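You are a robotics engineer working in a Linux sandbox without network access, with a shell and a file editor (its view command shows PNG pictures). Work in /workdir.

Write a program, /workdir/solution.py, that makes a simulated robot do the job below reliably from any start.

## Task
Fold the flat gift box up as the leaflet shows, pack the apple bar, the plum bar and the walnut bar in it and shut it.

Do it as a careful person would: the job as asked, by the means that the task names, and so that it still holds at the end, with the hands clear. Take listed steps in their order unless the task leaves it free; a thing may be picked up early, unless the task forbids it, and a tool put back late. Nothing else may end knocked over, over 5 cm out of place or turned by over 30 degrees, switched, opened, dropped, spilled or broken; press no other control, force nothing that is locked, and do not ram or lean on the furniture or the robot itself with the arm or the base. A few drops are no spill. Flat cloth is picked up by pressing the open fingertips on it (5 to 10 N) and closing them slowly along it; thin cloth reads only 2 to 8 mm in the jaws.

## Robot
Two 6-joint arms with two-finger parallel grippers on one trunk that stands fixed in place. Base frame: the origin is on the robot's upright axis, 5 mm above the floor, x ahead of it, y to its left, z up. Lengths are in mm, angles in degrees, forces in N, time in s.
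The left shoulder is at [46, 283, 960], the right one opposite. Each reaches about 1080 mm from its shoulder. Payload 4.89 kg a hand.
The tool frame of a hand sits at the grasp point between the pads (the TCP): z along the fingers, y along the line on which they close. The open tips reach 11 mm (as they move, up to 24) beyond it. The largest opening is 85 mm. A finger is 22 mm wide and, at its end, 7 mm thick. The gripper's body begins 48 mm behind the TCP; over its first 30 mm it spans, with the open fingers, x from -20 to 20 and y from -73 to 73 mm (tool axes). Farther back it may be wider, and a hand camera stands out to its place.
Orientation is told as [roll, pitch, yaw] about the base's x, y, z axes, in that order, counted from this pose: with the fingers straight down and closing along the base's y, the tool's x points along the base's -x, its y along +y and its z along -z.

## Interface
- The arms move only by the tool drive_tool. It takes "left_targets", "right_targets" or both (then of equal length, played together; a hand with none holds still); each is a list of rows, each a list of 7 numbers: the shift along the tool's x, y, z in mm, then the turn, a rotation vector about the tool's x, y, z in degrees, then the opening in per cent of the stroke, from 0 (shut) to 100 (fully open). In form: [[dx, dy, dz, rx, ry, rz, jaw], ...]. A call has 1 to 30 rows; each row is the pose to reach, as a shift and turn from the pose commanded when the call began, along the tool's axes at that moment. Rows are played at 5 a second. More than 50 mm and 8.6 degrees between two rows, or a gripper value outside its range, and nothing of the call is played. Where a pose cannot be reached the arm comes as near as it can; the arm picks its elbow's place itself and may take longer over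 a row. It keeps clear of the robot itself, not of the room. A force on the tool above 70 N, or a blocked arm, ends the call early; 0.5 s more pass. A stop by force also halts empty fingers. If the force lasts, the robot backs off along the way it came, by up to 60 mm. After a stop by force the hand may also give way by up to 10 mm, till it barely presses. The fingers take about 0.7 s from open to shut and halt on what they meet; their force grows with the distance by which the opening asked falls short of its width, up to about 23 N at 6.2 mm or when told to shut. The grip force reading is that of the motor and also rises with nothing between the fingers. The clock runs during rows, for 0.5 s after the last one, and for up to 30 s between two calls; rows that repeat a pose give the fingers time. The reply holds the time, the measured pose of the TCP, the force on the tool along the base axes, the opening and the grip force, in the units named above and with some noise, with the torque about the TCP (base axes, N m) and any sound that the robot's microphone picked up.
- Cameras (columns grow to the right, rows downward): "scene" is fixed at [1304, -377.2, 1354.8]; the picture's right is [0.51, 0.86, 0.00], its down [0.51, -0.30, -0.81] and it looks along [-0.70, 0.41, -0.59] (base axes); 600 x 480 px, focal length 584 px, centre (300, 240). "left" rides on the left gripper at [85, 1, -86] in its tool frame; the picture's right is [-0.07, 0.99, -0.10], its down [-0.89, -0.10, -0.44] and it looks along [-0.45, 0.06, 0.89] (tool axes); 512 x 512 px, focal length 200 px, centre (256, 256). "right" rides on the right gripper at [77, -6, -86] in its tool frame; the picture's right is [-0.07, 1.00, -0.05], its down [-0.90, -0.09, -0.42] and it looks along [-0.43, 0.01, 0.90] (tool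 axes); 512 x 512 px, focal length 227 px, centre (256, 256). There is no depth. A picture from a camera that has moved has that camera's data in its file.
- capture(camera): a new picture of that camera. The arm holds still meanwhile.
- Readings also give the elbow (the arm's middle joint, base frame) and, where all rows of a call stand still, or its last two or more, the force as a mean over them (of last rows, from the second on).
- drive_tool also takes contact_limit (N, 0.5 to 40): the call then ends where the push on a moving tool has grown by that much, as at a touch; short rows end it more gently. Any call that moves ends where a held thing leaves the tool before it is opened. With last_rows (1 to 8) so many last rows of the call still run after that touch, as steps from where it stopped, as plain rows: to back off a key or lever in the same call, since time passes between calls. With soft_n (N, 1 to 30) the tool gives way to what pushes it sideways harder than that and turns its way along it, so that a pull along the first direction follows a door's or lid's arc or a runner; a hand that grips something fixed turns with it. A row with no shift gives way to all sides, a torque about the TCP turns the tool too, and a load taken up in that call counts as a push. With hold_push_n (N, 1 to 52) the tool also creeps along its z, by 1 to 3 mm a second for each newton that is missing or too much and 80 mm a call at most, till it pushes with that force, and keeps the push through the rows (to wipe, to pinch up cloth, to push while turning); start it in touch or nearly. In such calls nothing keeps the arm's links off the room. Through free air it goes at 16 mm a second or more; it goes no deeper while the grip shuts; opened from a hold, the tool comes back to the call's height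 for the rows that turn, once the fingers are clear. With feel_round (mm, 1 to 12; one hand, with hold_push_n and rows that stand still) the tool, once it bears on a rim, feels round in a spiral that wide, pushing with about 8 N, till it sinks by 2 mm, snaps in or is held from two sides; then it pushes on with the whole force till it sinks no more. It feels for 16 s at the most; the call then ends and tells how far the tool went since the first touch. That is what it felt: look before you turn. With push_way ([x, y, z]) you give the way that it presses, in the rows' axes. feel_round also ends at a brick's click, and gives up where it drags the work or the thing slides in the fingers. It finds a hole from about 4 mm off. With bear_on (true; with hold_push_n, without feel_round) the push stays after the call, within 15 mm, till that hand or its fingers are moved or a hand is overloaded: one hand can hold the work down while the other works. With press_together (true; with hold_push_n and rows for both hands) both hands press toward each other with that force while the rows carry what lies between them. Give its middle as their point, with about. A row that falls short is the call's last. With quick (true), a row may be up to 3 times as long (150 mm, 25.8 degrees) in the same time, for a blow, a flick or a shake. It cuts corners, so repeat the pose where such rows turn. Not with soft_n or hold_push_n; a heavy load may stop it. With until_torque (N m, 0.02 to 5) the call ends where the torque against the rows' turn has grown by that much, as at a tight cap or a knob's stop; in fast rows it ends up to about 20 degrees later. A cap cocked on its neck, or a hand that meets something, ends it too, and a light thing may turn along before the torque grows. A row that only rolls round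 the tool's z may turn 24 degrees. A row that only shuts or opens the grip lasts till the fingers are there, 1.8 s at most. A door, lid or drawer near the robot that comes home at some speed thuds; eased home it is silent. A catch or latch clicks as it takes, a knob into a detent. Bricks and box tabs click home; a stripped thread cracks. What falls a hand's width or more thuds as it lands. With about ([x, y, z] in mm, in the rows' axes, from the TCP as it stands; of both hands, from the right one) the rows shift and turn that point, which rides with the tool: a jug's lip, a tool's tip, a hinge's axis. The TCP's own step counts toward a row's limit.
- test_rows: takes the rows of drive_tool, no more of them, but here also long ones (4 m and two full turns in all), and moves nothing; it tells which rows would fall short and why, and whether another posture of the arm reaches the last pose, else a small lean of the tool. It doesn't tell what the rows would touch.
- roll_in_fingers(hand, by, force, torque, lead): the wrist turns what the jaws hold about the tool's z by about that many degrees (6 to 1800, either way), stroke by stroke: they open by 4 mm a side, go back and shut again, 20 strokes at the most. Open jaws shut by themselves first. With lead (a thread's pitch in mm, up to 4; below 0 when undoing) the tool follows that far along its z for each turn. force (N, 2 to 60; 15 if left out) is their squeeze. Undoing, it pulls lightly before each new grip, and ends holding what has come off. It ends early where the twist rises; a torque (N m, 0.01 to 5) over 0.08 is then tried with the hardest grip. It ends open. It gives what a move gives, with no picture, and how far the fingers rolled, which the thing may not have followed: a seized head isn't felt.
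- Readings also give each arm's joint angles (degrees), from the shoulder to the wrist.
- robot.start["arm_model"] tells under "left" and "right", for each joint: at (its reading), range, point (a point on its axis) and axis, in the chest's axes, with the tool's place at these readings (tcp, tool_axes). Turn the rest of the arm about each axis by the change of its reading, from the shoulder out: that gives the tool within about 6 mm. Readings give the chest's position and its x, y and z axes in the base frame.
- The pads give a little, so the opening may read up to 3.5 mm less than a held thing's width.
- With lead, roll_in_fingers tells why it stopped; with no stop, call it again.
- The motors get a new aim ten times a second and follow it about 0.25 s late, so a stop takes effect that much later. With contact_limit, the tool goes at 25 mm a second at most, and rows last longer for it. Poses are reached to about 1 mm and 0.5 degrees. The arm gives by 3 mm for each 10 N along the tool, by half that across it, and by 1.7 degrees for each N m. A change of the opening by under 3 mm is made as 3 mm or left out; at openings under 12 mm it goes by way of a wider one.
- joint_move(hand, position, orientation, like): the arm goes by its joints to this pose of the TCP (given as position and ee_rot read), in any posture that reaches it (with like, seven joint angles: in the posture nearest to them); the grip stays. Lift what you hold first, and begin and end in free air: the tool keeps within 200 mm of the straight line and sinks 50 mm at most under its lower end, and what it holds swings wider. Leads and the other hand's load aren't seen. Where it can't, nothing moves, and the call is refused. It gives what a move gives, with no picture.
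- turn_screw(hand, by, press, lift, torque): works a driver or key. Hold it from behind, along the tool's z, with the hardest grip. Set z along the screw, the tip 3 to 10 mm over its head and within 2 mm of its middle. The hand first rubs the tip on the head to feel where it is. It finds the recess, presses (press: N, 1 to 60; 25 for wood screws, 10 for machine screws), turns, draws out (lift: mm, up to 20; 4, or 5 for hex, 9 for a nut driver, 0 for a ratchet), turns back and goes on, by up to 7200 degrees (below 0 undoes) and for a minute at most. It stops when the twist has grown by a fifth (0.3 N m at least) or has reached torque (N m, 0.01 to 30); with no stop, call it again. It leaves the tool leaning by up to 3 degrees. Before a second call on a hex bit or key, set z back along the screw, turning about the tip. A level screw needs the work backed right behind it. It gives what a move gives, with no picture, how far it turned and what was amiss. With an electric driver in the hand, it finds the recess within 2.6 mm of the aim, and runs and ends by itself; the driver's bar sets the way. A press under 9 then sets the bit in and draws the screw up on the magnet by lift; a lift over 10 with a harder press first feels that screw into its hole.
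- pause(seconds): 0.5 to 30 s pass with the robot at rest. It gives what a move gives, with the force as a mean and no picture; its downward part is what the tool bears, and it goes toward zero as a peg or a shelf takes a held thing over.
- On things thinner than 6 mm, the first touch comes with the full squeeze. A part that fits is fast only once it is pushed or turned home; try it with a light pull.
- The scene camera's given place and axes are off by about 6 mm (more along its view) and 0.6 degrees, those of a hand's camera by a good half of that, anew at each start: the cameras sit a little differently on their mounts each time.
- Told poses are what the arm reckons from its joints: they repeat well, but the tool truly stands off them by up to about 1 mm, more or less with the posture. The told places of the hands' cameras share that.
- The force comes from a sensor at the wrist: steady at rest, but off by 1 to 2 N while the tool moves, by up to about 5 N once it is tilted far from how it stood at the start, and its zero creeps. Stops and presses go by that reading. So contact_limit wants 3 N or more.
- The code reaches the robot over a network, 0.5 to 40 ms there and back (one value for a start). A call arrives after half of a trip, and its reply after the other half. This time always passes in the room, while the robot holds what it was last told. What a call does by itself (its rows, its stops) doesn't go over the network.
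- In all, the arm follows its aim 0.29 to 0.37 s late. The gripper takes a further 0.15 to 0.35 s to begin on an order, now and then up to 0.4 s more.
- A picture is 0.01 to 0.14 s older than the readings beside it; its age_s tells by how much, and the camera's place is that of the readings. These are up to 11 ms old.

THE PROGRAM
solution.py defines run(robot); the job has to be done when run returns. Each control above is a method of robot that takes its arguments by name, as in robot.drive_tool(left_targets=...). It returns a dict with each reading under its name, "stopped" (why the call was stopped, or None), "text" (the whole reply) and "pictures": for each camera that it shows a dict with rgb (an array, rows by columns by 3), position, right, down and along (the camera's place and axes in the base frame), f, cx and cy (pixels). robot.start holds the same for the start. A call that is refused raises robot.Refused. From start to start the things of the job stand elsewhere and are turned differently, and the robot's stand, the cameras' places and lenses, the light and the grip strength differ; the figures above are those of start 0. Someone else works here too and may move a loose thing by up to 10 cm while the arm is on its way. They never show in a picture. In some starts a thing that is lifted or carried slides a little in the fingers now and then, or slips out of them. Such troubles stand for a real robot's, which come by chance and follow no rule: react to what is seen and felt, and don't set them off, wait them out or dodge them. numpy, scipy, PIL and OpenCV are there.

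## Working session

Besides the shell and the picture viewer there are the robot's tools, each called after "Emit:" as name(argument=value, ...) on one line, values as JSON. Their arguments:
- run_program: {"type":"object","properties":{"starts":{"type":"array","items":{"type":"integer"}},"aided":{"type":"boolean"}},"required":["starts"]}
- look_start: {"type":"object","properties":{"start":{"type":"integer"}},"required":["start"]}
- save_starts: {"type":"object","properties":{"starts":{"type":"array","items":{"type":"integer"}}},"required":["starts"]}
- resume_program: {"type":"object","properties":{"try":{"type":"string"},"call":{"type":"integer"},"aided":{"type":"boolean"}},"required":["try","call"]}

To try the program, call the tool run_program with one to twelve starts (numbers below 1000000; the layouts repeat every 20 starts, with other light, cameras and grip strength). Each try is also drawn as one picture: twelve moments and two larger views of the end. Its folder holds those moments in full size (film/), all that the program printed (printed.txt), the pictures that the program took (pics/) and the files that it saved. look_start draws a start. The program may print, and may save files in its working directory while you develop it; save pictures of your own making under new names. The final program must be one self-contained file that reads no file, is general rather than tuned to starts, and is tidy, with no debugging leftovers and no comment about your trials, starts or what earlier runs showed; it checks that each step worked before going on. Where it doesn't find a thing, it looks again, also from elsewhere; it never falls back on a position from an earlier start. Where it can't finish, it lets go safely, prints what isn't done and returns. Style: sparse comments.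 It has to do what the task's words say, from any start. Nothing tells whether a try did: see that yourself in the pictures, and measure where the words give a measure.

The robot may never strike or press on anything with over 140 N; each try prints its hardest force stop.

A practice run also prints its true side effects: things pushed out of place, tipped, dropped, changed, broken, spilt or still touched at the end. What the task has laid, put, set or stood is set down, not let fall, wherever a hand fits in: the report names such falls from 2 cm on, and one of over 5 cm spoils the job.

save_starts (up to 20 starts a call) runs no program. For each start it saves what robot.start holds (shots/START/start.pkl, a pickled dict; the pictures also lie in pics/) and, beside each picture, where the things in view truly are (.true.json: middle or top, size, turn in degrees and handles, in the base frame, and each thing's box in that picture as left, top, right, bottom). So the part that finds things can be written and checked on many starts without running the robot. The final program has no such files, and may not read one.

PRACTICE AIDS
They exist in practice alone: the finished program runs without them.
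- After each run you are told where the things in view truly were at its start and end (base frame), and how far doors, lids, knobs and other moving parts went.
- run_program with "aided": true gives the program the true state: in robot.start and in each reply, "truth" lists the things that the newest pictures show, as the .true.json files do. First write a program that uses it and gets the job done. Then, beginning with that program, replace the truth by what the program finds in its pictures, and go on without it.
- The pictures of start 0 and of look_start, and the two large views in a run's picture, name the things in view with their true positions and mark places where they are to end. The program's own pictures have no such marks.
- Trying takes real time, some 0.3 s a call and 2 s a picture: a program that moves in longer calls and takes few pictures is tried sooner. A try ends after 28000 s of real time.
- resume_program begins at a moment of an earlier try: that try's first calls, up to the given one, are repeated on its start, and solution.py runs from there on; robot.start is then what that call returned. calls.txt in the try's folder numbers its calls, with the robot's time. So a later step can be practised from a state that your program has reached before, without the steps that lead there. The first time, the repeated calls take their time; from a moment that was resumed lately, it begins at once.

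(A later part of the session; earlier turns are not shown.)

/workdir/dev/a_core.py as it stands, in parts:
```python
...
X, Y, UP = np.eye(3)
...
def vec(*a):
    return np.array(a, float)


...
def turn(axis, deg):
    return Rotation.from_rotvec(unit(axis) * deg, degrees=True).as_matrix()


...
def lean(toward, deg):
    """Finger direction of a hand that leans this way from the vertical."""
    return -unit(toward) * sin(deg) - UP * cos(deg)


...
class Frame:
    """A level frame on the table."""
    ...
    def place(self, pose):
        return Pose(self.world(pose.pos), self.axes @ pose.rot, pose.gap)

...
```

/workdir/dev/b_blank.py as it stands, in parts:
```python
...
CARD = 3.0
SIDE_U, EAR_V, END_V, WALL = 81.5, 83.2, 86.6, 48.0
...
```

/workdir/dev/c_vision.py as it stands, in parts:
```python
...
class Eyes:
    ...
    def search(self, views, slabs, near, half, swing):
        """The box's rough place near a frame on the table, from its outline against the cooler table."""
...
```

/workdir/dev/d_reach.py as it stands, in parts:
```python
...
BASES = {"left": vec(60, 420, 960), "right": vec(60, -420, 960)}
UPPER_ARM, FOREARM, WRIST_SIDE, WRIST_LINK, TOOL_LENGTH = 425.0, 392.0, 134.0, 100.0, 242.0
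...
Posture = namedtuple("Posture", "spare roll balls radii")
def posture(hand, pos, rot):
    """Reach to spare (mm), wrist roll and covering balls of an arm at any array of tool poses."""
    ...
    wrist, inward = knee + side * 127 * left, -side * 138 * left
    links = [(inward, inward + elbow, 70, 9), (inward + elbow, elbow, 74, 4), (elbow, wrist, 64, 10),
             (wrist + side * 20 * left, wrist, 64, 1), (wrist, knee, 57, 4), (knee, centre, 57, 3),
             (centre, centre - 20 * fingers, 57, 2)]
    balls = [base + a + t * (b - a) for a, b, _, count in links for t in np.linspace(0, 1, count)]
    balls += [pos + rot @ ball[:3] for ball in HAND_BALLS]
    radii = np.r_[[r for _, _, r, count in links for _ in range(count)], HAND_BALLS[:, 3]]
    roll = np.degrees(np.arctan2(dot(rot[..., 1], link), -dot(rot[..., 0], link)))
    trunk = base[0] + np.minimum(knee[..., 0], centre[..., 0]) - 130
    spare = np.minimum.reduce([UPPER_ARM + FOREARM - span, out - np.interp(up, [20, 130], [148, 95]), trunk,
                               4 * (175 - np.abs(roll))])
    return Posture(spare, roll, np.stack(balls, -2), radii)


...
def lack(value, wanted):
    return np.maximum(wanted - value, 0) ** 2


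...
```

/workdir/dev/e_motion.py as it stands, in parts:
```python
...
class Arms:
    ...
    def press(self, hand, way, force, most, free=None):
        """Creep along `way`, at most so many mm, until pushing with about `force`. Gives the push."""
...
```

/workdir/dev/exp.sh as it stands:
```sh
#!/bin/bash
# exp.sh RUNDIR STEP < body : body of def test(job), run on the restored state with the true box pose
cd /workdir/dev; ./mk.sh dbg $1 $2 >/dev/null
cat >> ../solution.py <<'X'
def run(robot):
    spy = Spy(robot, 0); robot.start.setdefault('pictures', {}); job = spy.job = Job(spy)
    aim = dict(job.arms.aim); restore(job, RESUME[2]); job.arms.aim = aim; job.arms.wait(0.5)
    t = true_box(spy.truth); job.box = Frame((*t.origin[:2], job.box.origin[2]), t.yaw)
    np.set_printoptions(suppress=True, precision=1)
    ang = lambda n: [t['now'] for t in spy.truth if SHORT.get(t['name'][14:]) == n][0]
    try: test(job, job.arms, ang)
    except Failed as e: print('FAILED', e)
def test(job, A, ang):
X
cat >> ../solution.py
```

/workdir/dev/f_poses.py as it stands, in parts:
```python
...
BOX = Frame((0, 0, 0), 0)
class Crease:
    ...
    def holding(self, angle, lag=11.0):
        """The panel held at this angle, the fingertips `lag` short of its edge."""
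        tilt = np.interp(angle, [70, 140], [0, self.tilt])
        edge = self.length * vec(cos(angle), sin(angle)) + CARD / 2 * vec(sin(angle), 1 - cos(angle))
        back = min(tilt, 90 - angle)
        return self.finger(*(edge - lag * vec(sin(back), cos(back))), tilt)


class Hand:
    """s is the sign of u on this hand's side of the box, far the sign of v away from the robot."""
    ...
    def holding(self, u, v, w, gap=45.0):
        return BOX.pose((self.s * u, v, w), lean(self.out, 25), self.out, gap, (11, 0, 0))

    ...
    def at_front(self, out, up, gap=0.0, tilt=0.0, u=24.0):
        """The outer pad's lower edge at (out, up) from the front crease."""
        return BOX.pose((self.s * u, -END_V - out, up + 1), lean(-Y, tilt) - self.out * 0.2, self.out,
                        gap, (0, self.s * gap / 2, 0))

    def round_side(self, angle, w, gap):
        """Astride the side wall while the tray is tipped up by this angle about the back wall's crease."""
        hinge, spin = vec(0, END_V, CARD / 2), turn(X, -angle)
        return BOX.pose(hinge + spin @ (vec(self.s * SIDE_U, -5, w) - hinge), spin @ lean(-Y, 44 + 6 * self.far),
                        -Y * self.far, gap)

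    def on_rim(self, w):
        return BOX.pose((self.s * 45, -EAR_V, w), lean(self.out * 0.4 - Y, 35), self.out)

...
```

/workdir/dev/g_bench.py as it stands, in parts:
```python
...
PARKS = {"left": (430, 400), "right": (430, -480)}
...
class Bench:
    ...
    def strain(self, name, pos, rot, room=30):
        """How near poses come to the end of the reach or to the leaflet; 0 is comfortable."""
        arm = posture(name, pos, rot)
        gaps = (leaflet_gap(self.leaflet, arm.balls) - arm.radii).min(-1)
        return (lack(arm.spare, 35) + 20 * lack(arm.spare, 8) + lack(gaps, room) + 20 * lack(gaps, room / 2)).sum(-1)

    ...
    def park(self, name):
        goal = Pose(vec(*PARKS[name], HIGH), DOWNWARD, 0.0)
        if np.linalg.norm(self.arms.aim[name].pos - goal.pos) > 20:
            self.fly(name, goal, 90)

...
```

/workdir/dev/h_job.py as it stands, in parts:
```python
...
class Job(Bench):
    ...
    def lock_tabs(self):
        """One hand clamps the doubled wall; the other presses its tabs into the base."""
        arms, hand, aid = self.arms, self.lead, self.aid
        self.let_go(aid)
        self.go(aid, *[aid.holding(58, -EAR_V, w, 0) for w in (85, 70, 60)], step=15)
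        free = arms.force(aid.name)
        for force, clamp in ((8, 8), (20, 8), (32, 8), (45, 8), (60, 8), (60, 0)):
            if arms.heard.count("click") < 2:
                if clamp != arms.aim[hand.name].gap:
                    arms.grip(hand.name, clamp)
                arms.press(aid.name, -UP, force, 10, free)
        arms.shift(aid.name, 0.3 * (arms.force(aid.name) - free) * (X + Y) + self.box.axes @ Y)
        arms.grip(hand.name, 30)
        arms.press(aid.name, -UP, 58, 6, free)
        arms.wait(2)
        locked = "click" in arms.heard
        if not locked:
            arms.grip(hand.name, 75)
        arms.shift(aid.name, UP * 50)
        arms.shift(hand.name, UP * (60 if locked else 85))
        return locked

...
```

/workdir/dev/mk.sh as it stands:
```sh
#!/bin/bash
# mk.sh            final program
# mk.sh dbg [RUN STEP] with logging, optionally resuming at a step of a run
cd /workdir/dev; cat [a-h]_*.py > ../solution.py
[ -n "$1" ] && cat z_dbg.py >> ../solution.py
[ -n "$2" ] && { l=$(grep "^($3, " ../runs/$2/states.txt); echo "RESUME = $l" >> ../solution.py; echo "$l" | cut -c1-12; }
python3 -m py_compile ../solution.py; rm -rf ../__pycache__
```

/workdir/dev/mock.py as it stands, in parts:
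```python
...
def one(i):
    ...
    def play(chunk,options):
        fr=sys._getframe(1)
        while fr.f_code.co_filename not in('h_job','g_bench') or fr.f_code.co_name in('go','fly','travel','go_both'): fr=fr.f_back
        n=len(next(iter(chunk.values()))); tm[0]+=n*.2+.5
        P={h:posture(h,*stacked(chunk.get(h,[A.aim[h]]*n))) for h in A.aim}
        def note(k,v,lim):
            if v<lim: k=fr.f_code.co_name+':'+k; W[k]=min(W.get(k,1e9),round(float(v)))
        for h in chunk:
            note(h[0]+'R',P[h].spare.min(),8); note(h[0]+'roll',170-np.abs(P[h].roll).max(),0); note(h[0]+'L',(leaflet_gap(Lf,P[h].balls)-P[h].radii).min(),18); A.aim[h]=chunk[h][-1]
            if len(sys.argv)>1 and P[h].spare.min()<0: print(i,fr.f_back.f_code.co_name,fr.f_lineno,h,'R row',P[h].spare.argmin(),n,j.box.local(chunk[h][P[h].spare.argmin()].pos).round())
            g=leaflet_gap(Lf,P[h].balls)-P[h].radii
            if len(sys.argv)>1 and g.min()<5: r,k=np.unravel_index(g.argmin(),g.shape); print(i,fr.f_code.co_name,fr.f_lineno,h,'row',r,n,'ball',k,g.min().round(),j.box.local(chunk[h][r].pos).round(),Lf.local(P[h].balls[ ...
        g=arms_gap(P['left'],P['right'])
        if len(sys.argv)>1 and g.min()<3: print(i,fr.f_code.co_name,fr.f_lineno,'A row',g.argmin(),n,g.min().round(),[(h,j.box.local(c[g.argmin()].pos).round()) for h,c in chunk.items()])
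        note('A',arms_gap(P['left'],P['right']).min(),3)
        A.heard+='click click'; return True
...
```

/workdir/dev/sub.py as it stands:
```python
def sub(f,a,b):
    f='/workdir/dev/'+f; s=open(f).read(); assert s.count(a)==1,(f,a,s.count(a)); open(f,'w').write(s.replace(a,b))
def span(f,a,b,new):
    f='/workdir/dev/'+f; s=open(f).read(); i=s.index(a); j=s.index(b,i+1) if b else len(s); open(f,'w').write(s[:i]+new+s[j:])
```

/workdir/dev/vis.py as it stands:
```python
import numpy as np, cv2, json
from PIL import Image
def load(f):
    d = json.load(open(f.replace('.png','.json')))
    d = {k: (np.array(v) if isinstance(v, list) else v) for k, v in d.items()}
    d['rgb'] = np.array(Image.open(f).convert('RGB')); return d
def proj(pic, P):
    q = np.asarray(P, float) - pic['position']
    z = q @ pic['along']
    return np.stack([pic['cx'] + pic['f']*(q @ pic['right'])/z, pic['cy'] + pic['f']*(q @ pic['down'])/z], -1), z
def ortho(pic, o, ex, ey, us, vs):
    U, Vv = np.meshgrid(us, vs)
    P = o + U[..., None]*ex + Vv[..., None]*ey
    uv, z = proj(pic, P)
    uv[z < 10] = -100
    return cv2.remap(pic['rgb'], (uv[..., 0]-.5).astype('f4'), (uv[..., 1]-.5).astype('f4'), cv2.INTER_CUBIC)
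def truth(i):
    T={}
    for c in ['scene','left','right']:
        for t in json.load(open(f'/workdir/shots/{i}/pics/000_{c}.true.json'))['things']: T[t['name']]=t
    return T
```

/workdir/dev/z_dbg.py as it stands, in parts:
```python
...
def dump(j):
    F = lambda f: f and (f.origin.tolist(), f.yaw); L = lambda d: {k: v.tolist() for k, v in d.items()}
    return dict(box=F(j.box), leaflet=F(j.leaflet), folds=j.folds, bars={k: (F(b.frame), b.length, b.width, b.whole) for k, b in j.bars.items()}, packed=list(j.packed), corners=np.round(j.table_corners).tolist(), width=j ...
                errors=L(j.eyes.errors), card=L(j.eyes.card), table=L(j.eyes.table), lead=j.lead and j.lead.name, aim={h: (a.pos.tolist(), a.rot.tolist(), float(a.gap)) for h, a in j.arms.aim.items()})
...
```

View /workdir/runs/049_start31/film.png

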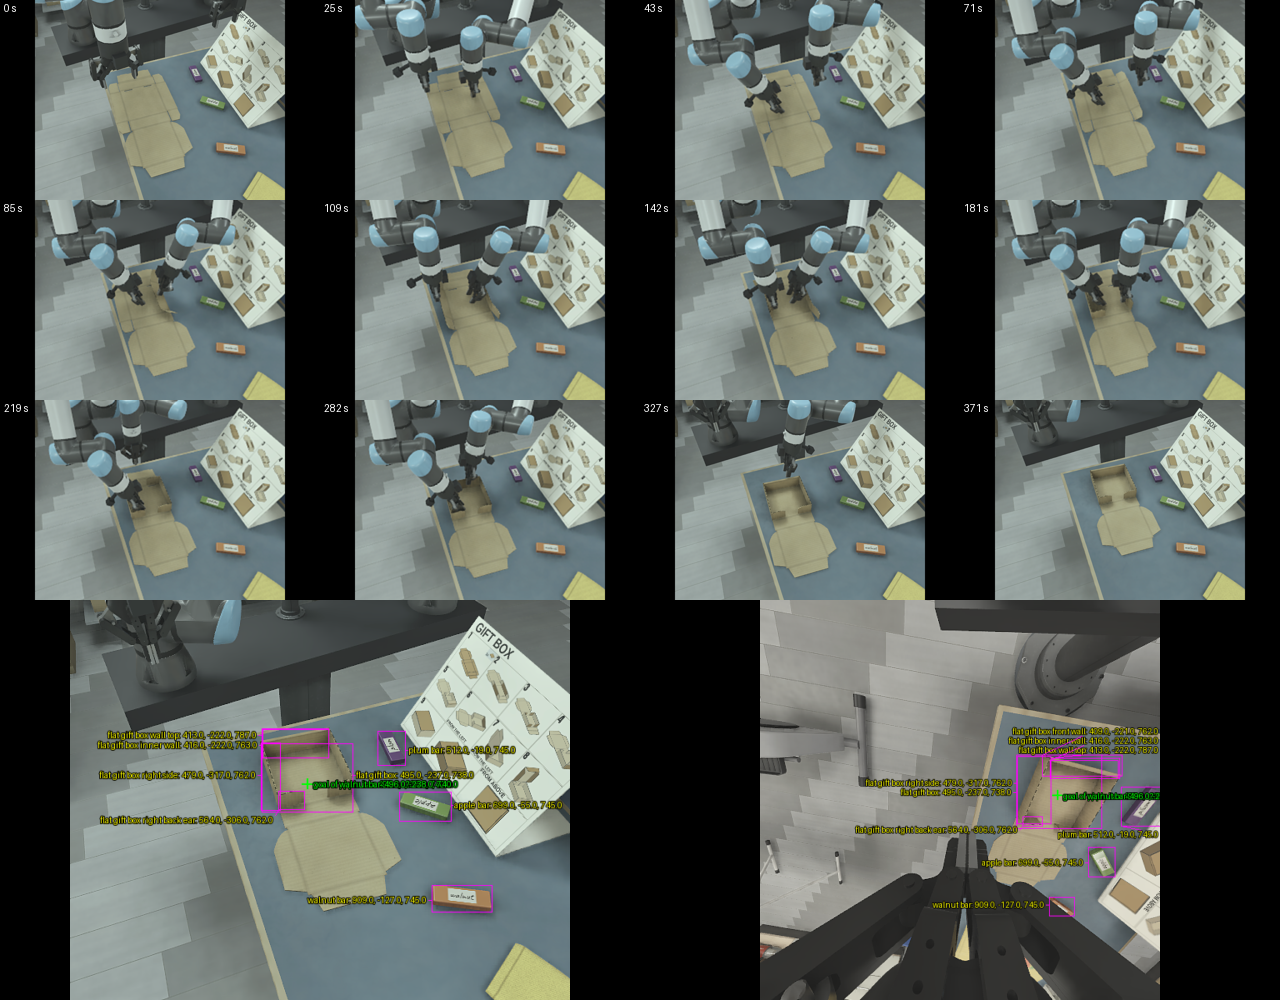

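```bash
cd /workdir/dev && ./exp.sh 049_start31 4 <<'E'
    import json
    for n in PARKS: job.park(n)
    R = A.robot.r; out = []
    def ok(name, poses):
        s = A.aim[name]
        rows = [[*map(float, (p.pos - s.pos) @ s.rot), *map(float, Rotation.from_matrix(s.rot.T @ p.rot).as_rotvec(degrees=True)), 100*p.gap/85] for p in poses]
        return R.test_rows(**{name+'_targets': rows})['text']
    first = True
    for name in ('right','left'):
      for y in ((-330, -240, -120, 0) if name == 'right' else (-200, -60, 40)):
        for yaw in (-125, -100, -75):
          for kind in range(3):
            lo, hi = 300, 620; why = ''
            for _ in range(6):
                x = (lo+hi)/2
                def pose(x):
                    B = Frame((x, y, 737), yaw); h = Hand(name, B)
                    return B.place([h.round_side(0, 28, 30), h.at_front(85, 80, 70, 42), h.on_rim(50)][kind])
                t = ok(name, [pose(680), pose(x)])
                if first: print(t); first = False
                if 'short' in t: lo = x; why = t
                else: hi = x
            p = pose(hi)
            out.append((name, y, yaw, kind, hi, p.pos.tolist(), p.rot.tolist(), why[:200]))
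    json.dump(out, open('probe.json', 'w'))
E
```

```text
(no output)
```

Emit:
resume_program(try="049_start31", call=199, aided=true)

```text
start 31: the program ran to its end; ended at 319 s after 384 calls; force stops 0; side effects: none; picture: runs/050_start31/film.png
truly, at the start (base frame, mm): flat gift box middle [548.0, -312.0, 738.0], turned -100.0 degrees; apple bar middle [699.0, -55.0, 745.0], turned -141.0 degrees; flat gift box inside top [549.0, -313.0, 740.0], turned -100.0 degrees; plum bar middle [512.0, -19.0, 745.0], turned 166.0 degrees; walnut bar middle [909.0, -127.0, 745.0], turned 55.0 degrees; leaflet middle [672.0, 117.0, 869.0], turned -8.0 degrees; flat gift box right back ear middle [639.0, -435.0, 738.0], turned to 0.0 degrees (shut 90.0, open 0.0); flat gift box right lid wing middle [748.0, -444.0, 738.0], turned to 0.0 degrees (shut 90.0, open 0.0); flat gift box back wall middle [657.0, -331.0, 738.0], turned to -0.0 degrees (shut 90.0, open 0.0); flat gift box lid middle [761.0, -349.0, 738.0], turned to 0.0 degrees (shut 90.0, open 0.0); flat gift box right side middle [530.0, -417.0, 738.0], turned to 0.0 degrees (shut 90.0, open 0.0); flat gift box lid flap middle [860.0, -366.0, 738.0], turned to 0.0 degrees (shut 90.0, open 0.0); flat gift box left back ear middle [674.0, -227.0, 738.0], turned to 0.0 degrees (shut 90.0, open 0.0); flat gift box left lid wing middle [780.0, -255.0, 738.0], turned to 0.0 degrees (shut 90.0, open 0.0); flat gift box left side middle [566.0, -208.0, 738.0], turned to 0.0 degrees (shut 90.0, open 0.0); flat gift box left front ear middle [455.0, -189.0, 738.0], turned to -0.0 degrees (shut 90.0, open 0.0)
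truly, at the end (base frame, mm): flat gift box middle [556.0, -296.0, 738.0], turned -101.0 degrees; apple bar middle [699.0, -55.0, 745.0], turned -141.0 degrees; flat gift box inside top [558.0, -297.0, 740.0], turned -101.0 degrees; plum bar middle [512.0, -19.0, 745.0], turned 166.0 degrees; walnut bar middle [909.0, -127.0, 745.0], turned 55.0 degrees; flat gift box right side middle [541.0, -376.0, 762.0], turned to 90.4 degrees (shut 90.0, open 0.0); flat gift box wall top middle [474.0, -281.0, 786.0], turned to 87.4 degrees (shut 90.0, open 0.0); flat gift box inner wall middle [478.0, -281.0, 763.0], turned to 91.7 degrees (shut 90.0, open 0.0); flat gift box front wall middle [471.0, -280.0, 762.0], turned to 89.4 degrees (shut 90.0, open 0.0); flat gift box right back ear middle [625.0, -365.0, 762.0], turned to 94.6 degrees (shut 90.0, open 0.0); flat gift box left side middle [571.0, -216.0, 762.0], turned to 89.2 degrees (shut 90.0, open 0.0)
truly, parts that move: flat gift box right back ear turns from 90 (shut) to 0 (open) degrees: 0 at the start, -65.9 to 163.4 on the way, 94.6 at the end; flat gift box right lid wing turns from 90 (shut) to 0 (open) degrees: 0 at the start, 0 to 0 on the way, 0 at the end; flat gift box back wall turns from 90 (shut) to 0 (open) degrees: -0 at the start, -0.1 to -0 on the way, -0.1 at the end; flat gift box lid turns from 90 (shut) to 0 (open) degrees: 0 at the start, 0 to 0.1 on the way, 0.1 at the end; flat gift box right side turns from 90 (shut) to 0 (open) degrees: 0 at the start, 0 to 156.9 on the way, 90.4 at the end; flat gift box lid flap turns from 90 (shut) to 0 (open) degrees: 0 at the start, 0 to 0 on the way, 0 at the end; flat gift box left back ear turns from 90 (shut) to 0 (open) degrees: 0 at the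 start, -37.4 to 161.1 on the way, 91.9 at the end; flat gift box left lid wing turns from 90 (shut) to 0 (open) degrees: 0 at the start, 0 to 0 on the way, 0 at the end
right hand would fall short: row 2 (row 2: the arm would meet the robot's body; short by 45.0 mm and 0.0 degrees; no clear posture reaches the last pose from here; it does with the tool turned by [-8.0, 6.0, -11.0] degrees about the base axes)
```

```bash
cd /workdir/dev && cat > /tmp/c.py <<'E'
import sys; sys.path.insert(0,'/workdir/dev')
from off import *
np.set_printoptions(suppress=True,precision=0)
for name,y,yaw,kind,x,pos,rot,why in json.load(open('/workdir/runs/050_start31/probe.json')):
    P=posture(name,np.array(pos),np.array(rot))
    g=np.linalg.norm(P.balls[:9,None]-P.balls[None,23:],axis=-1)-P.radii[:9,None]-P.radii[None,23:]; i,k=np.unravel_index(g.argmin(),g.shape)
    w=P.balls[22]-BASES[name]
    if why: print(name[0],y,yaw,kind,x,'spare %.0f'%P.spare,'wrist r%.0f'%np.hypot(*w[:2]),P.balls[22],'knee',P.balls[27],'self',g.min().round(),i,k+23,re.search(r'row \d+: ([^;]*)',why)[1][-12:])
E
python3 /tmp/c.py
```

```text
r -330 -125 0 505.0 spare 12 wrist r160 [ 220. -407.  867.] knee [ 215. -280.  867.] self 15.0 3 32 robot's body
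r -330 -125 1 520.0 spare -3 wrist r145 [ 192. -359.  972.] knee [ 144. -241.  972.] self 7.0 1 27 robot's body
r -330 -125 2 530.0 spare -2 wrist r146 [ 206. -412.  949.] knee [ 205. -285.  949.] self 8.0 1 27 robot's body
r -330 -100 0 540.0 spare 15 wrist r163 [ 215. -470.  860.] knee [ 260. -351.  860.] self 6.0 3 32 robot's body
r -330 -100 1 620 spare -16 wrist r132 [ 189. -450.  964.] knee [ 224. -328.  964.] self -6.0 1 28 robot's body
r -330 -100 2 570.0 spare 2 wrist r150 [ 201. -473.  955.] knee [ 251. -357.  955.] self 12.0 1 27 robot's body
r -330 -75 0 505.0 spare 2 wrist r150 [ 181. -509.  879.] knee [ 261. -411.  879.] self 23.0 3 32 robot's body
r -330 -75 1 615.0 spare 10 wrist r146 [ 173. -513. 1004.] knee [ 258. -419. 1004.] self 14.0 1 27 robot's body
r -330 -75 2 520.0 spare 1 wrist r144 [ 170. -512.  993.] knee [ 256. -419.  993.] self 9.0 1 28 robot's body
r -240 -125 0 415.0 spare -10 wrist r146 [ 183. -342.  890.] knee [ 120. -231.  890.] self 22.0 1 27 robot's body
r -240 -125 2 455.0 spare 1 wrist r149 [ 190. -347.  958.] knee [ 134. -234.  958.] self 11.0 1 27 robot's body
r -240 -100 0 505.0 spare 14 wrist r162 [ 222. -412.  860.] knee [ 221. -285.  860.] self 4.0 3 32 robot's body
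r -240 -100 1 580.0 spare -5 wrist r143 [ 201. -394.  961.] knee [ 184. -268.  961.] self 5.0 1 27 robot's body
r -240 -100 2 535.0 spare -3 wrist r145 [ 205. -422.  949.] knee [ 213. -296.  949.] self 7.0 1 27 robot's body
r -240 -75 0 505.0 spare 14 wrist r162 [ 214. -468.  866.] knee [ 257. -349.  866.] self 15.0 3 32 robot's body
r -240 -75 1 615.0 spare 1 wrist r148 [ 197. -474.  983.] knee [ 249. -358.  983.] self 11.0 1 27 robot's body
r -240 -75 2 530.0 spare 3 wrist r151 [ 201. -475.  973.] knee [ 252. -358.  973.] self 13.0 1 28 robot's body
r -120 -125 0 350.0 spare -53 wrist r235 [ 183. -221.  939.] knee [  77. -151.  939.] self 88.0 2 27 robot's body
r -120 -100 0 375.0 spare -35 wrist r159 [ 177. -312.  875.] knee [  95. -215.  875.] self 26.0 3 32 robot's body
r -120 -100 2 415.0 spare -24 wrist r145 [ 177. -333.  951.] knee [ 106. -228.  951.] self 7.0 1 27 robot's body
r -120 -75 0 440.0 spare 11 wrist r159 [ 216. -388.  859.] knee [ 196. -263.  859.] self 1.0 3 32 robot's body
r -120 -75 1 560.0 spare -2 wrist r146 [ 205. -405.  966.] knee [ 198. -278.  966.] self 7.0 1 27 robot's body
r -120 -75 2 480.0 spare 0 wrist r148 [ 208. -407.  955.] knee [ 202. -280.  955.] self 10.0 1 27 robot's body
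r 0 -125 0 350.0 spare -39 wrist r361 [206. -90. 956.] knee [ 91. -36. 956.] self 184.0 3 27 robot's body
r 0 -100 0 345.0 spare -51 wrist r265 [ 188. -188.  897.] knee [  79. -124.  897.] self 118.0 2 27 robot's body
r 0 -100 1 325.0 spare -147 wrist r287 [ 108. -138. 1002.] knee [ -17. -113. 1002.] self 133.0 2 27 robot's body
r 0 -75 0 410.0 spare 45 wrist r239 [ 250. -275.  861.] knee [ 175. -172.  861.] self 77.0 4 32 robot's body
l -200 -125 0 345.0 spare 51 wrist r377 [282. 116. 861.] knee [181.  39. 861.] self 171.0 6 32 robot's body
l -200 -100 0 315.0 spare -38 wrist r405 [209.  43. 882.] knee [ 92.  -6. 882.] self 215.0 4 27 robot's body
l -200 -75 0 395.0 spare 3 wrist r492 [250. -34. 919.] knee [133. -85. 919.] self 250.0 6 27 he other arm
l -200 -75 1 540.0 spare 46 wrist r543 [291. -71. 990.] knee [ 176. -127.  990.] self 262.0 7 27 he other arm
l -60 -125 0 355.0 spare 49 wrist r248 [255. 267. 859.] knee [179. 165. 859.] self 81.0 4 32 robot's body
l -60 -125 1 375.0 spare -30 wrist r147 [174. 328. 963.] knee [100. 226. 963.] self 8.0 1 27 robot's body
l -60 -100 0 315.0 spare -47 wrist r265 [192. 190. 874.] knee [ 83. 124. 874.] self 121.0 4 32 robot's body
l -60 -75 0 350.0 spare -44 wrist r343 [200. 107. 915.] knee [ 86.  53. 915.] self 173.0 3 27 robot's body
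l -60 -75 1 315.0 spare -152 wrist r377 [ 104.   46. 1015.] knee [ -22.   29. 1015.] self 196.0 4 27 robot's body
l 40 -125 0 365.0 spare 14 wrist r162 [214. 367. 861.] knee [177. 245. 861.] self 7.0 3 32 robot's body
l 40 -125 1 510.0 spare 3 wrist r151 [211. 410. 979.] knee [209. 283. 979.] self 14.0 1 27 robot's body
l 40 -125 2 405.0 spare 2 wrist r151 [208. 391. 963.] knee [189. 266. 963.] self 12.0 1 27 robot's body
l 40 -100 0 425.0 spare 47 wrist r219 [243. 300. 862.] knee [177. 191. 862.] self 61.0 4 32 robot's body
l 40 -100 1 415.0 spare -64 wrist r146 [157. 310. 963.] knee [ 66. 222. 963.] self 8.0 1 27 robot's body
l 40 -100 2 375.0 spare -26 wrist r147 [176. 330. 948.] knee [104. 226. 948.] self 9.0 1 27 robot's body
l 40 -75 0 350.0 spare -53 wrist r242 [184. 212. 902.] knee [ 77. 144. 902.] self 99.0 2 27 robot's body
l 40 -75 1 320.0 spare -152 wrist r273 [ 103.  150. 1010.] knee [ -22.  127. 1010.] self 123.0 2 27 robot's body
```

```bash
cd /workdir/dev && python3 - <<'E'
from sub import *
span('d_reach.py','    trunk = base[0]','    return Posture(','''    trunk = base[0] + np.minimum(knee[..., 0], centre[..., 0]) - np.interp(up, [-120, -100, -88], [210, 180, 130])
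    shoulder = out - np.interp(up, [-120, -80, 20, 130], [178, 150, 150, 97])
    spare = np.minimum.reduce([UPPER_ARM + FOREARM - span, shoulder, trunk, 4 * (175 - np.abs(roll))])
''')
sub('g_bench.py','20 * lack(arm.spare, 8)','40 * lack(arm.spare, 14)')
E
rm -rf __pycache__; OMP_NUM_THREADS=1 python3 mock.py 11 31 8 28 5 25 12 32 15 35 | grep -v 'survey 118'
```

```text
11 0s (0 20 0 l) 0s (0 0 0 l) 4s (-100 80 -20 r) tray85 swept69 wing112 r0/0 r0/0 r-12/0 survey:lL=3 approach:lR=8 attempt:lR=8 fold_up:lR=7 park:lR=7 tuck_wings:lL=6
31 0s (0 20 0 l) 0s (0 0 0 l) 4s (-100 80 -20 r) tray85 swept69 wing112 r0/0 r0/0 r-12/0 approach:lR=8 attempt:lR=8 fold_up:lR=7 park:lR=7 tuck_wings:lL=6
8 0s (200 0 0 l) 0s (0 0 0 l) 4s (-100 40 0 r) tray49 swept32 wing24 r0/0 r0/0 r0/0 bend_ears:lL=7 approach:lL=13 attempt:lL=18 tuck_wings:lL=8
28 0s (200 0 0 l) 0s (0 0 0 l) 5s (-100 40 0 r) tray49 swept32 wing24 r0/0 r0/0 r0/0 bend_ears:lL=8 approach:lL=14 tuck_wings:lL=9
5 0s (160 -20 0 r) 0s (0 0 0 r) 7s (-180 80 -30 r) tray72 swept19 wing40 r0/0 r0/0 r0/0 bend_ears:lL=11 tuck_wings:lL=12
25 0s (160 -20 0 r) 0s (0 0 0 r) 6s (-160 80 -30 r) tray65 swept20 wing36 r0/0 r0/0 r0/0 bend_ears:lL=11 tuck_wings:lL=10
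12 0s (-60 0 0 l) 0s (0 0 0 l) 3s (-40 20 10 r) tray69 swept28 wing33 r0/0 r0/0 r0/0 approach:lL=14 attempt:lL=17 tuck_wings:lL=17
32 0s (-60 0 0 l) 0s (0 0 0 l) 4s (-40 20 10 r) tray69 swept28 wing33 r0/0 r0/0 r0/0 attempt:lL=17 tuck_wings:lL=17
15 0s (160 -40 0 l) 0s (0 0 0 l) 5s (40 0 -30 r) tray107 swept-16 wing62 r0/0 r0/0 r0/0 survey:lL=0
35 0s (160 -40 0 l) 0s (0 0 0 l) 5s (-20 -60 -20 r) tray191 swept-16 wing60 r0/0 r0/0 r0/0 
```

```bash
cd /workdir/dev && cat > /tmp/b.py <<'E'
import sys; sys.path.insert(0,'/workdir/dev')
from off import *
np.set_printoptions(suppress=True,precision=0)
def rs(self,angle,w,gap,t):
    hinge, spin = vec(0, END_V, CARD / 2), turn(X, -angle)
    return BOX.pose(hinge + spin @ (vec(self.s * SIDE_U, -5, w) - hinge), spin @ lean(-Y, t), -Y * self.far, gap)
for x,y,yaw,n in ((495,-237,-101,'right'),(540,-170,-99,'right'),(560,0,-73,'left'),(585,-190,85,'left')):
  B=Frame((x,y,736.5),yaw); h=Hand(n,B); a=Hand('left' if n=='right' else 'right',B)
  Q=posture(a.name,*B.place(a.holding(25,200,0))[:2])
  for t in (50,46,42,38,34):
    o=f'{x} {t}:'
    for an,w in ((0,80),(0,28),(45,28),(70,28),(90,28)):
        p=B.place(rs(h,an,w,30,t)); P=posture(n,p.pos,p.rot)
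        g=np.linalg.norm(P.balls[:,None]-Q.balls[None],axis=-1)-P.radii[:,None]-Q.radii[None]
        o+='  %d/%d sp%.0f gap%.0f(%d,%d)'%(an,w,P.spare,g.min(),*np.unravel_index(g.argmin(),g.shape))
    print(o)
E
python3 /tmp/b.py
```

```text
495 50:  0/80 sp5 gap178(33,37)  0/28 sp-9 gap182(33,37)  45/28 sp225 gap127(36,37)  70/28 sp310 gap70(36,39)  90/28 sp192 gap37(36,39)
495 46:  0/80 sp10 gap178(33,37)  0/28 sp9 gap181(33,37)  45/28 sp246 gap123(36,37)  70/28 sp292 gap66(36,39)  90/28 sp175 gap35(36,39)
495 42:  0/80 sp17 gap177(33,37)  0/28 sp17 gap180(34,37)  45/28 sp266 gap118(36,39)  70/28 sp274 gap62(36,39)  90/28 sp159 gap34(36,39)
495 38:  0/80 sp25 gap176(33,37)  0/28 sp25 gap177(34,37)  45/28 sp284 gap113(36,39)  70/28 sp256 gap58(36,39)  90/28 sp144 gap34(36,39)
495 34:  0/80 sp35 gap176(33,37)  0/28 sp34 gap175(34,37)  45/28 sp303 gap108(36,39)  70/28 sp239 gap55(36,39)  90/28 sp130 gap33(36,39)
540 50:  0/80 sp85 gap178(33,37)  0/28 sp72 gap182(33,37)  45/28 sp292 gap127(36,37)  70/28 sp251 gap70(36,39)  90/28 sp134 gap37(36,39)
540 46:  0/80 sp89 gap178(33,37)  0/28 sp89 gap181(33,37)  45/28 sp312 gap123(36,37)  70/28 sp233 gap66(36,39)  90/28 sp118 gap35(36,39)
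540 42:  0/80 sp95 gap177(33,37)  0/28 sp95 gap180(34,37)  45/28 sp332 gap118(36,39)  70/28 sp215 gap62(36,39)  90/28 sp102 gap34(36,39)
540 38:  0/80 sp102 gap176(33,37)  0/28 sp102 gap177(34,37)  45/28 sp350 gap113(36,39)  70/28 sp198 gap58(36,39)  90/28 sp87 gap34(36,39)
540 34:  0/80 sp112 gap176(33,37)  0/28 sp111 gap175(34,37)  45/28 sp331 gap108(36,39)  70/28 sp181 gap55(36,39)  90/28 sp73 gap33(36,39)
560 50:  0/80 sp142 gap132(32,6)  0/28 sp142 gap160(32,6)  45/28 sp320 gap110(37,27)  70/28 sp203 gap70(37,39)  90/28 sp105 gap37(37,39)
560 46:  0/80 sp151 gap127(32,7)  0/28 sp151 gap157(32,6)  45/28 sp307 gap107(37,27)  70/28 sp188 gap66(37,39)  90/28 sp90 gap35(37,39)
560 42:  0/80 sp161 gap125(32,9)  0/28 sp161 gap154(32,7)  45/28 sp294 gap106(37,27)  70/28 sp173 gap62(37,39)  90/28 sp76 gap34(37,39)
560 38:  0/80 sp172 gap120(32,9)  0/28 sp172 gap151(32,7)  45/28 sp280 gap104(37,27)  70/28 sp159 gap58(37,39)  90/28 sp63 gap34(37,39)
560 34:  0/80 sp183 gap118(32,9)  0/28 sp183 gap148(32,9)  45/28 sp266 gap103(37,27)  70/28 sp145 gap55(37,39)  90/28 sp49 gap33(37,39)
585 50:  0/80 sp-32 gap178(33,37)  0/28 sp-27 gap182(33,37)  45/28 sp178 gap114(42,39)  70/28 sp221 gap70(37,39)  90/28 sp124 gap37(37,39)
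585 46:  0/80 sp-17 gap178(33,37)  0/28 sp-12 gap181(33,37)  45/28 sp193 gap108(42,39)  70/28 sp206 gap66(37,39)  90/28 sp113 gap35(37,39)
585 42:  0/80 sp-3 gap177(33,37)  0/28 sp3 gap180(35,37)  45/28 sp208 gap102(42,39)  70/28 sp192 gap62(37,39)  90/28 sp104 gap34(37,39)
585 38:  0/80 sp13 gap176(33,37)  0/28 sp19 gap177(35,37)  45/28 sp223 gap97(42,39)  70/28 sp179 gap58(37,39)  90/28 sp95 gap34(37,39)
585 34:  0/80 sp28 gap176(33,37)  0/28 sp35 gap175(35,37)  45/28 sp237 gap92(42,39)  70/28 sp166 gap55(37,39)  90/28 sp88 gap33(37,39)
```

```bash
cd /workdir/dev && python3 - <<'E'
from sub import *
sub('f_poses.py','''spin @ lean(-Y, 44 + 6 * self.far),
                        -Y * self.far, gap)''','''spin @ lean(-Y, 37), -Y * self.far, gap)''')
E
rm -rf __pycache__; sed -i "s/note(h\[0\]+'R',P\[h\].spare.min(),8)/note(h[0]+'R',P[h].spare.min(),14)/" mock.py; OMP_NUM_THREADS=1 python3 mock.py
```

```text
0 0s (0 0 0 l) 4s (-60 0 -20 r) tray43 swept43 wing131 r0/0 l0/0 r0/0 
1 0s (0 0 0 l) 6s (-120 -20 10 l) tray121 swept12 wing22 r0/0 l-12/0 r0/0 
2 0s (-40 -20 0 r) 0s (0 0 0 r) 4s (-20 40 0 l) tray49 swept47 wing68 r0/0 r0/0 r0/0 tuck_wings:lL=9
3 0s (0 0 0 l) 4s (0 0 30 r) tray60 swept14 wing66 l0/0 r0/0 l0/0 
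4 0s (-40 0 0 l) 0s (0 0 0 l) 5s (-120 40 -10 r) tray47 swept27 wing29 r0/0 r-24/-12 r0/0 
5 0s (160 -20 0 r) 0s (0 0 0 r) 6s (-140 60 -20 r) tray72 swept15 wing24 r0/0 r0/0 r0/0 bend_ears:lL=11
6 0s (-20 20 0 r) 0s (0 0 0 r) 4s (-40 20 10 l) tray116 swept88 wing123 r12/0 r0/0 r0/0 
7 0s (0 0 0 r) 4s (-40 -20 10 r) tray128 swept96 wing73 r0/0 l0/0 r0/0 
8 0s (200 0 0 l) 0s (0 0 0 l) 4s (-100 40 0 r) tray49 swept32 wing24 r0/0 r0/0 r0/0 bend_ears:lR=10 bend_ears:lL=7 attempt:lL=18 tuck_wings:lL=8
9 0s (0 0 0 l) 5s (-120 0 -10 r) tray58 swept13 wing70 r0/0 r0/0 r12/12 
10 0s (0 0 0 r) 4s (-140 20 -40 r) tray81 swept18 wing66 r-12/0 r0/0 r0/0 
11 0s (0 20 0 l) 0s (0 0 0 l) 4s (-60 60 0 r) tray108 swept51 wing67 r0/0 r0/0 r-12/0 survey:lL=3 tuck_wings:lL=13
12 0s (-60 0 0 l) 0s (0 0 0 l) 3s (-60 20 10 r) tray72 swept37 wing48 r0/0 r0/0 r0/0 
13 0s (0 0 0 r) 3s (0 0 30 r) tray87 swept65 wing77 r0/0 r0/0 r0/0 
14 0s (0 0 0 l) 4s (-100 40 0 r) tray61 swept61 wing64 r0/0 r0/0 r0/0 survey:lL=12
15 0s (160 -40 0 l) 0s (0 0 0 l) 5s (40 0 -30 r) tray107 swept-16 wing62 r0/0 r0/0 r0/0 survey:lL=0
16 0s (0 0 0 l) 5s (-120 0 -10 r) tray95 swept83 wing80 r0/0 r0/0 l12/0 
17 0s (0 0 0 l) 5s (-80 0 0 r) tray93 swept93 wing104 r0/0 r12/0 r0/0 
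18 0s (0 -20 0 l) 0s (0 0 0 l) 5s (-40 20 0 r) tray65 swept65 wing43 r0/0 r0/0 r0/0 survey:lL=-13
19 0s (0 0 0 r) 5s (-100 -40 20 l) tray100 swept74 wing78 r0/0 r0/0 l-24/12 survey:lL=17
```

```bash
cd /workdir/dev && python3 - <<'E'
from sub import *
sub('h_job.py','arms.press(aid.name, -UP, 58, 6, free)','arms.press(aid.name, -UP, 60, 10, free)')
E
rm -rf __pycache__; ./mk.sh dbg
```

```text
(no output)
```

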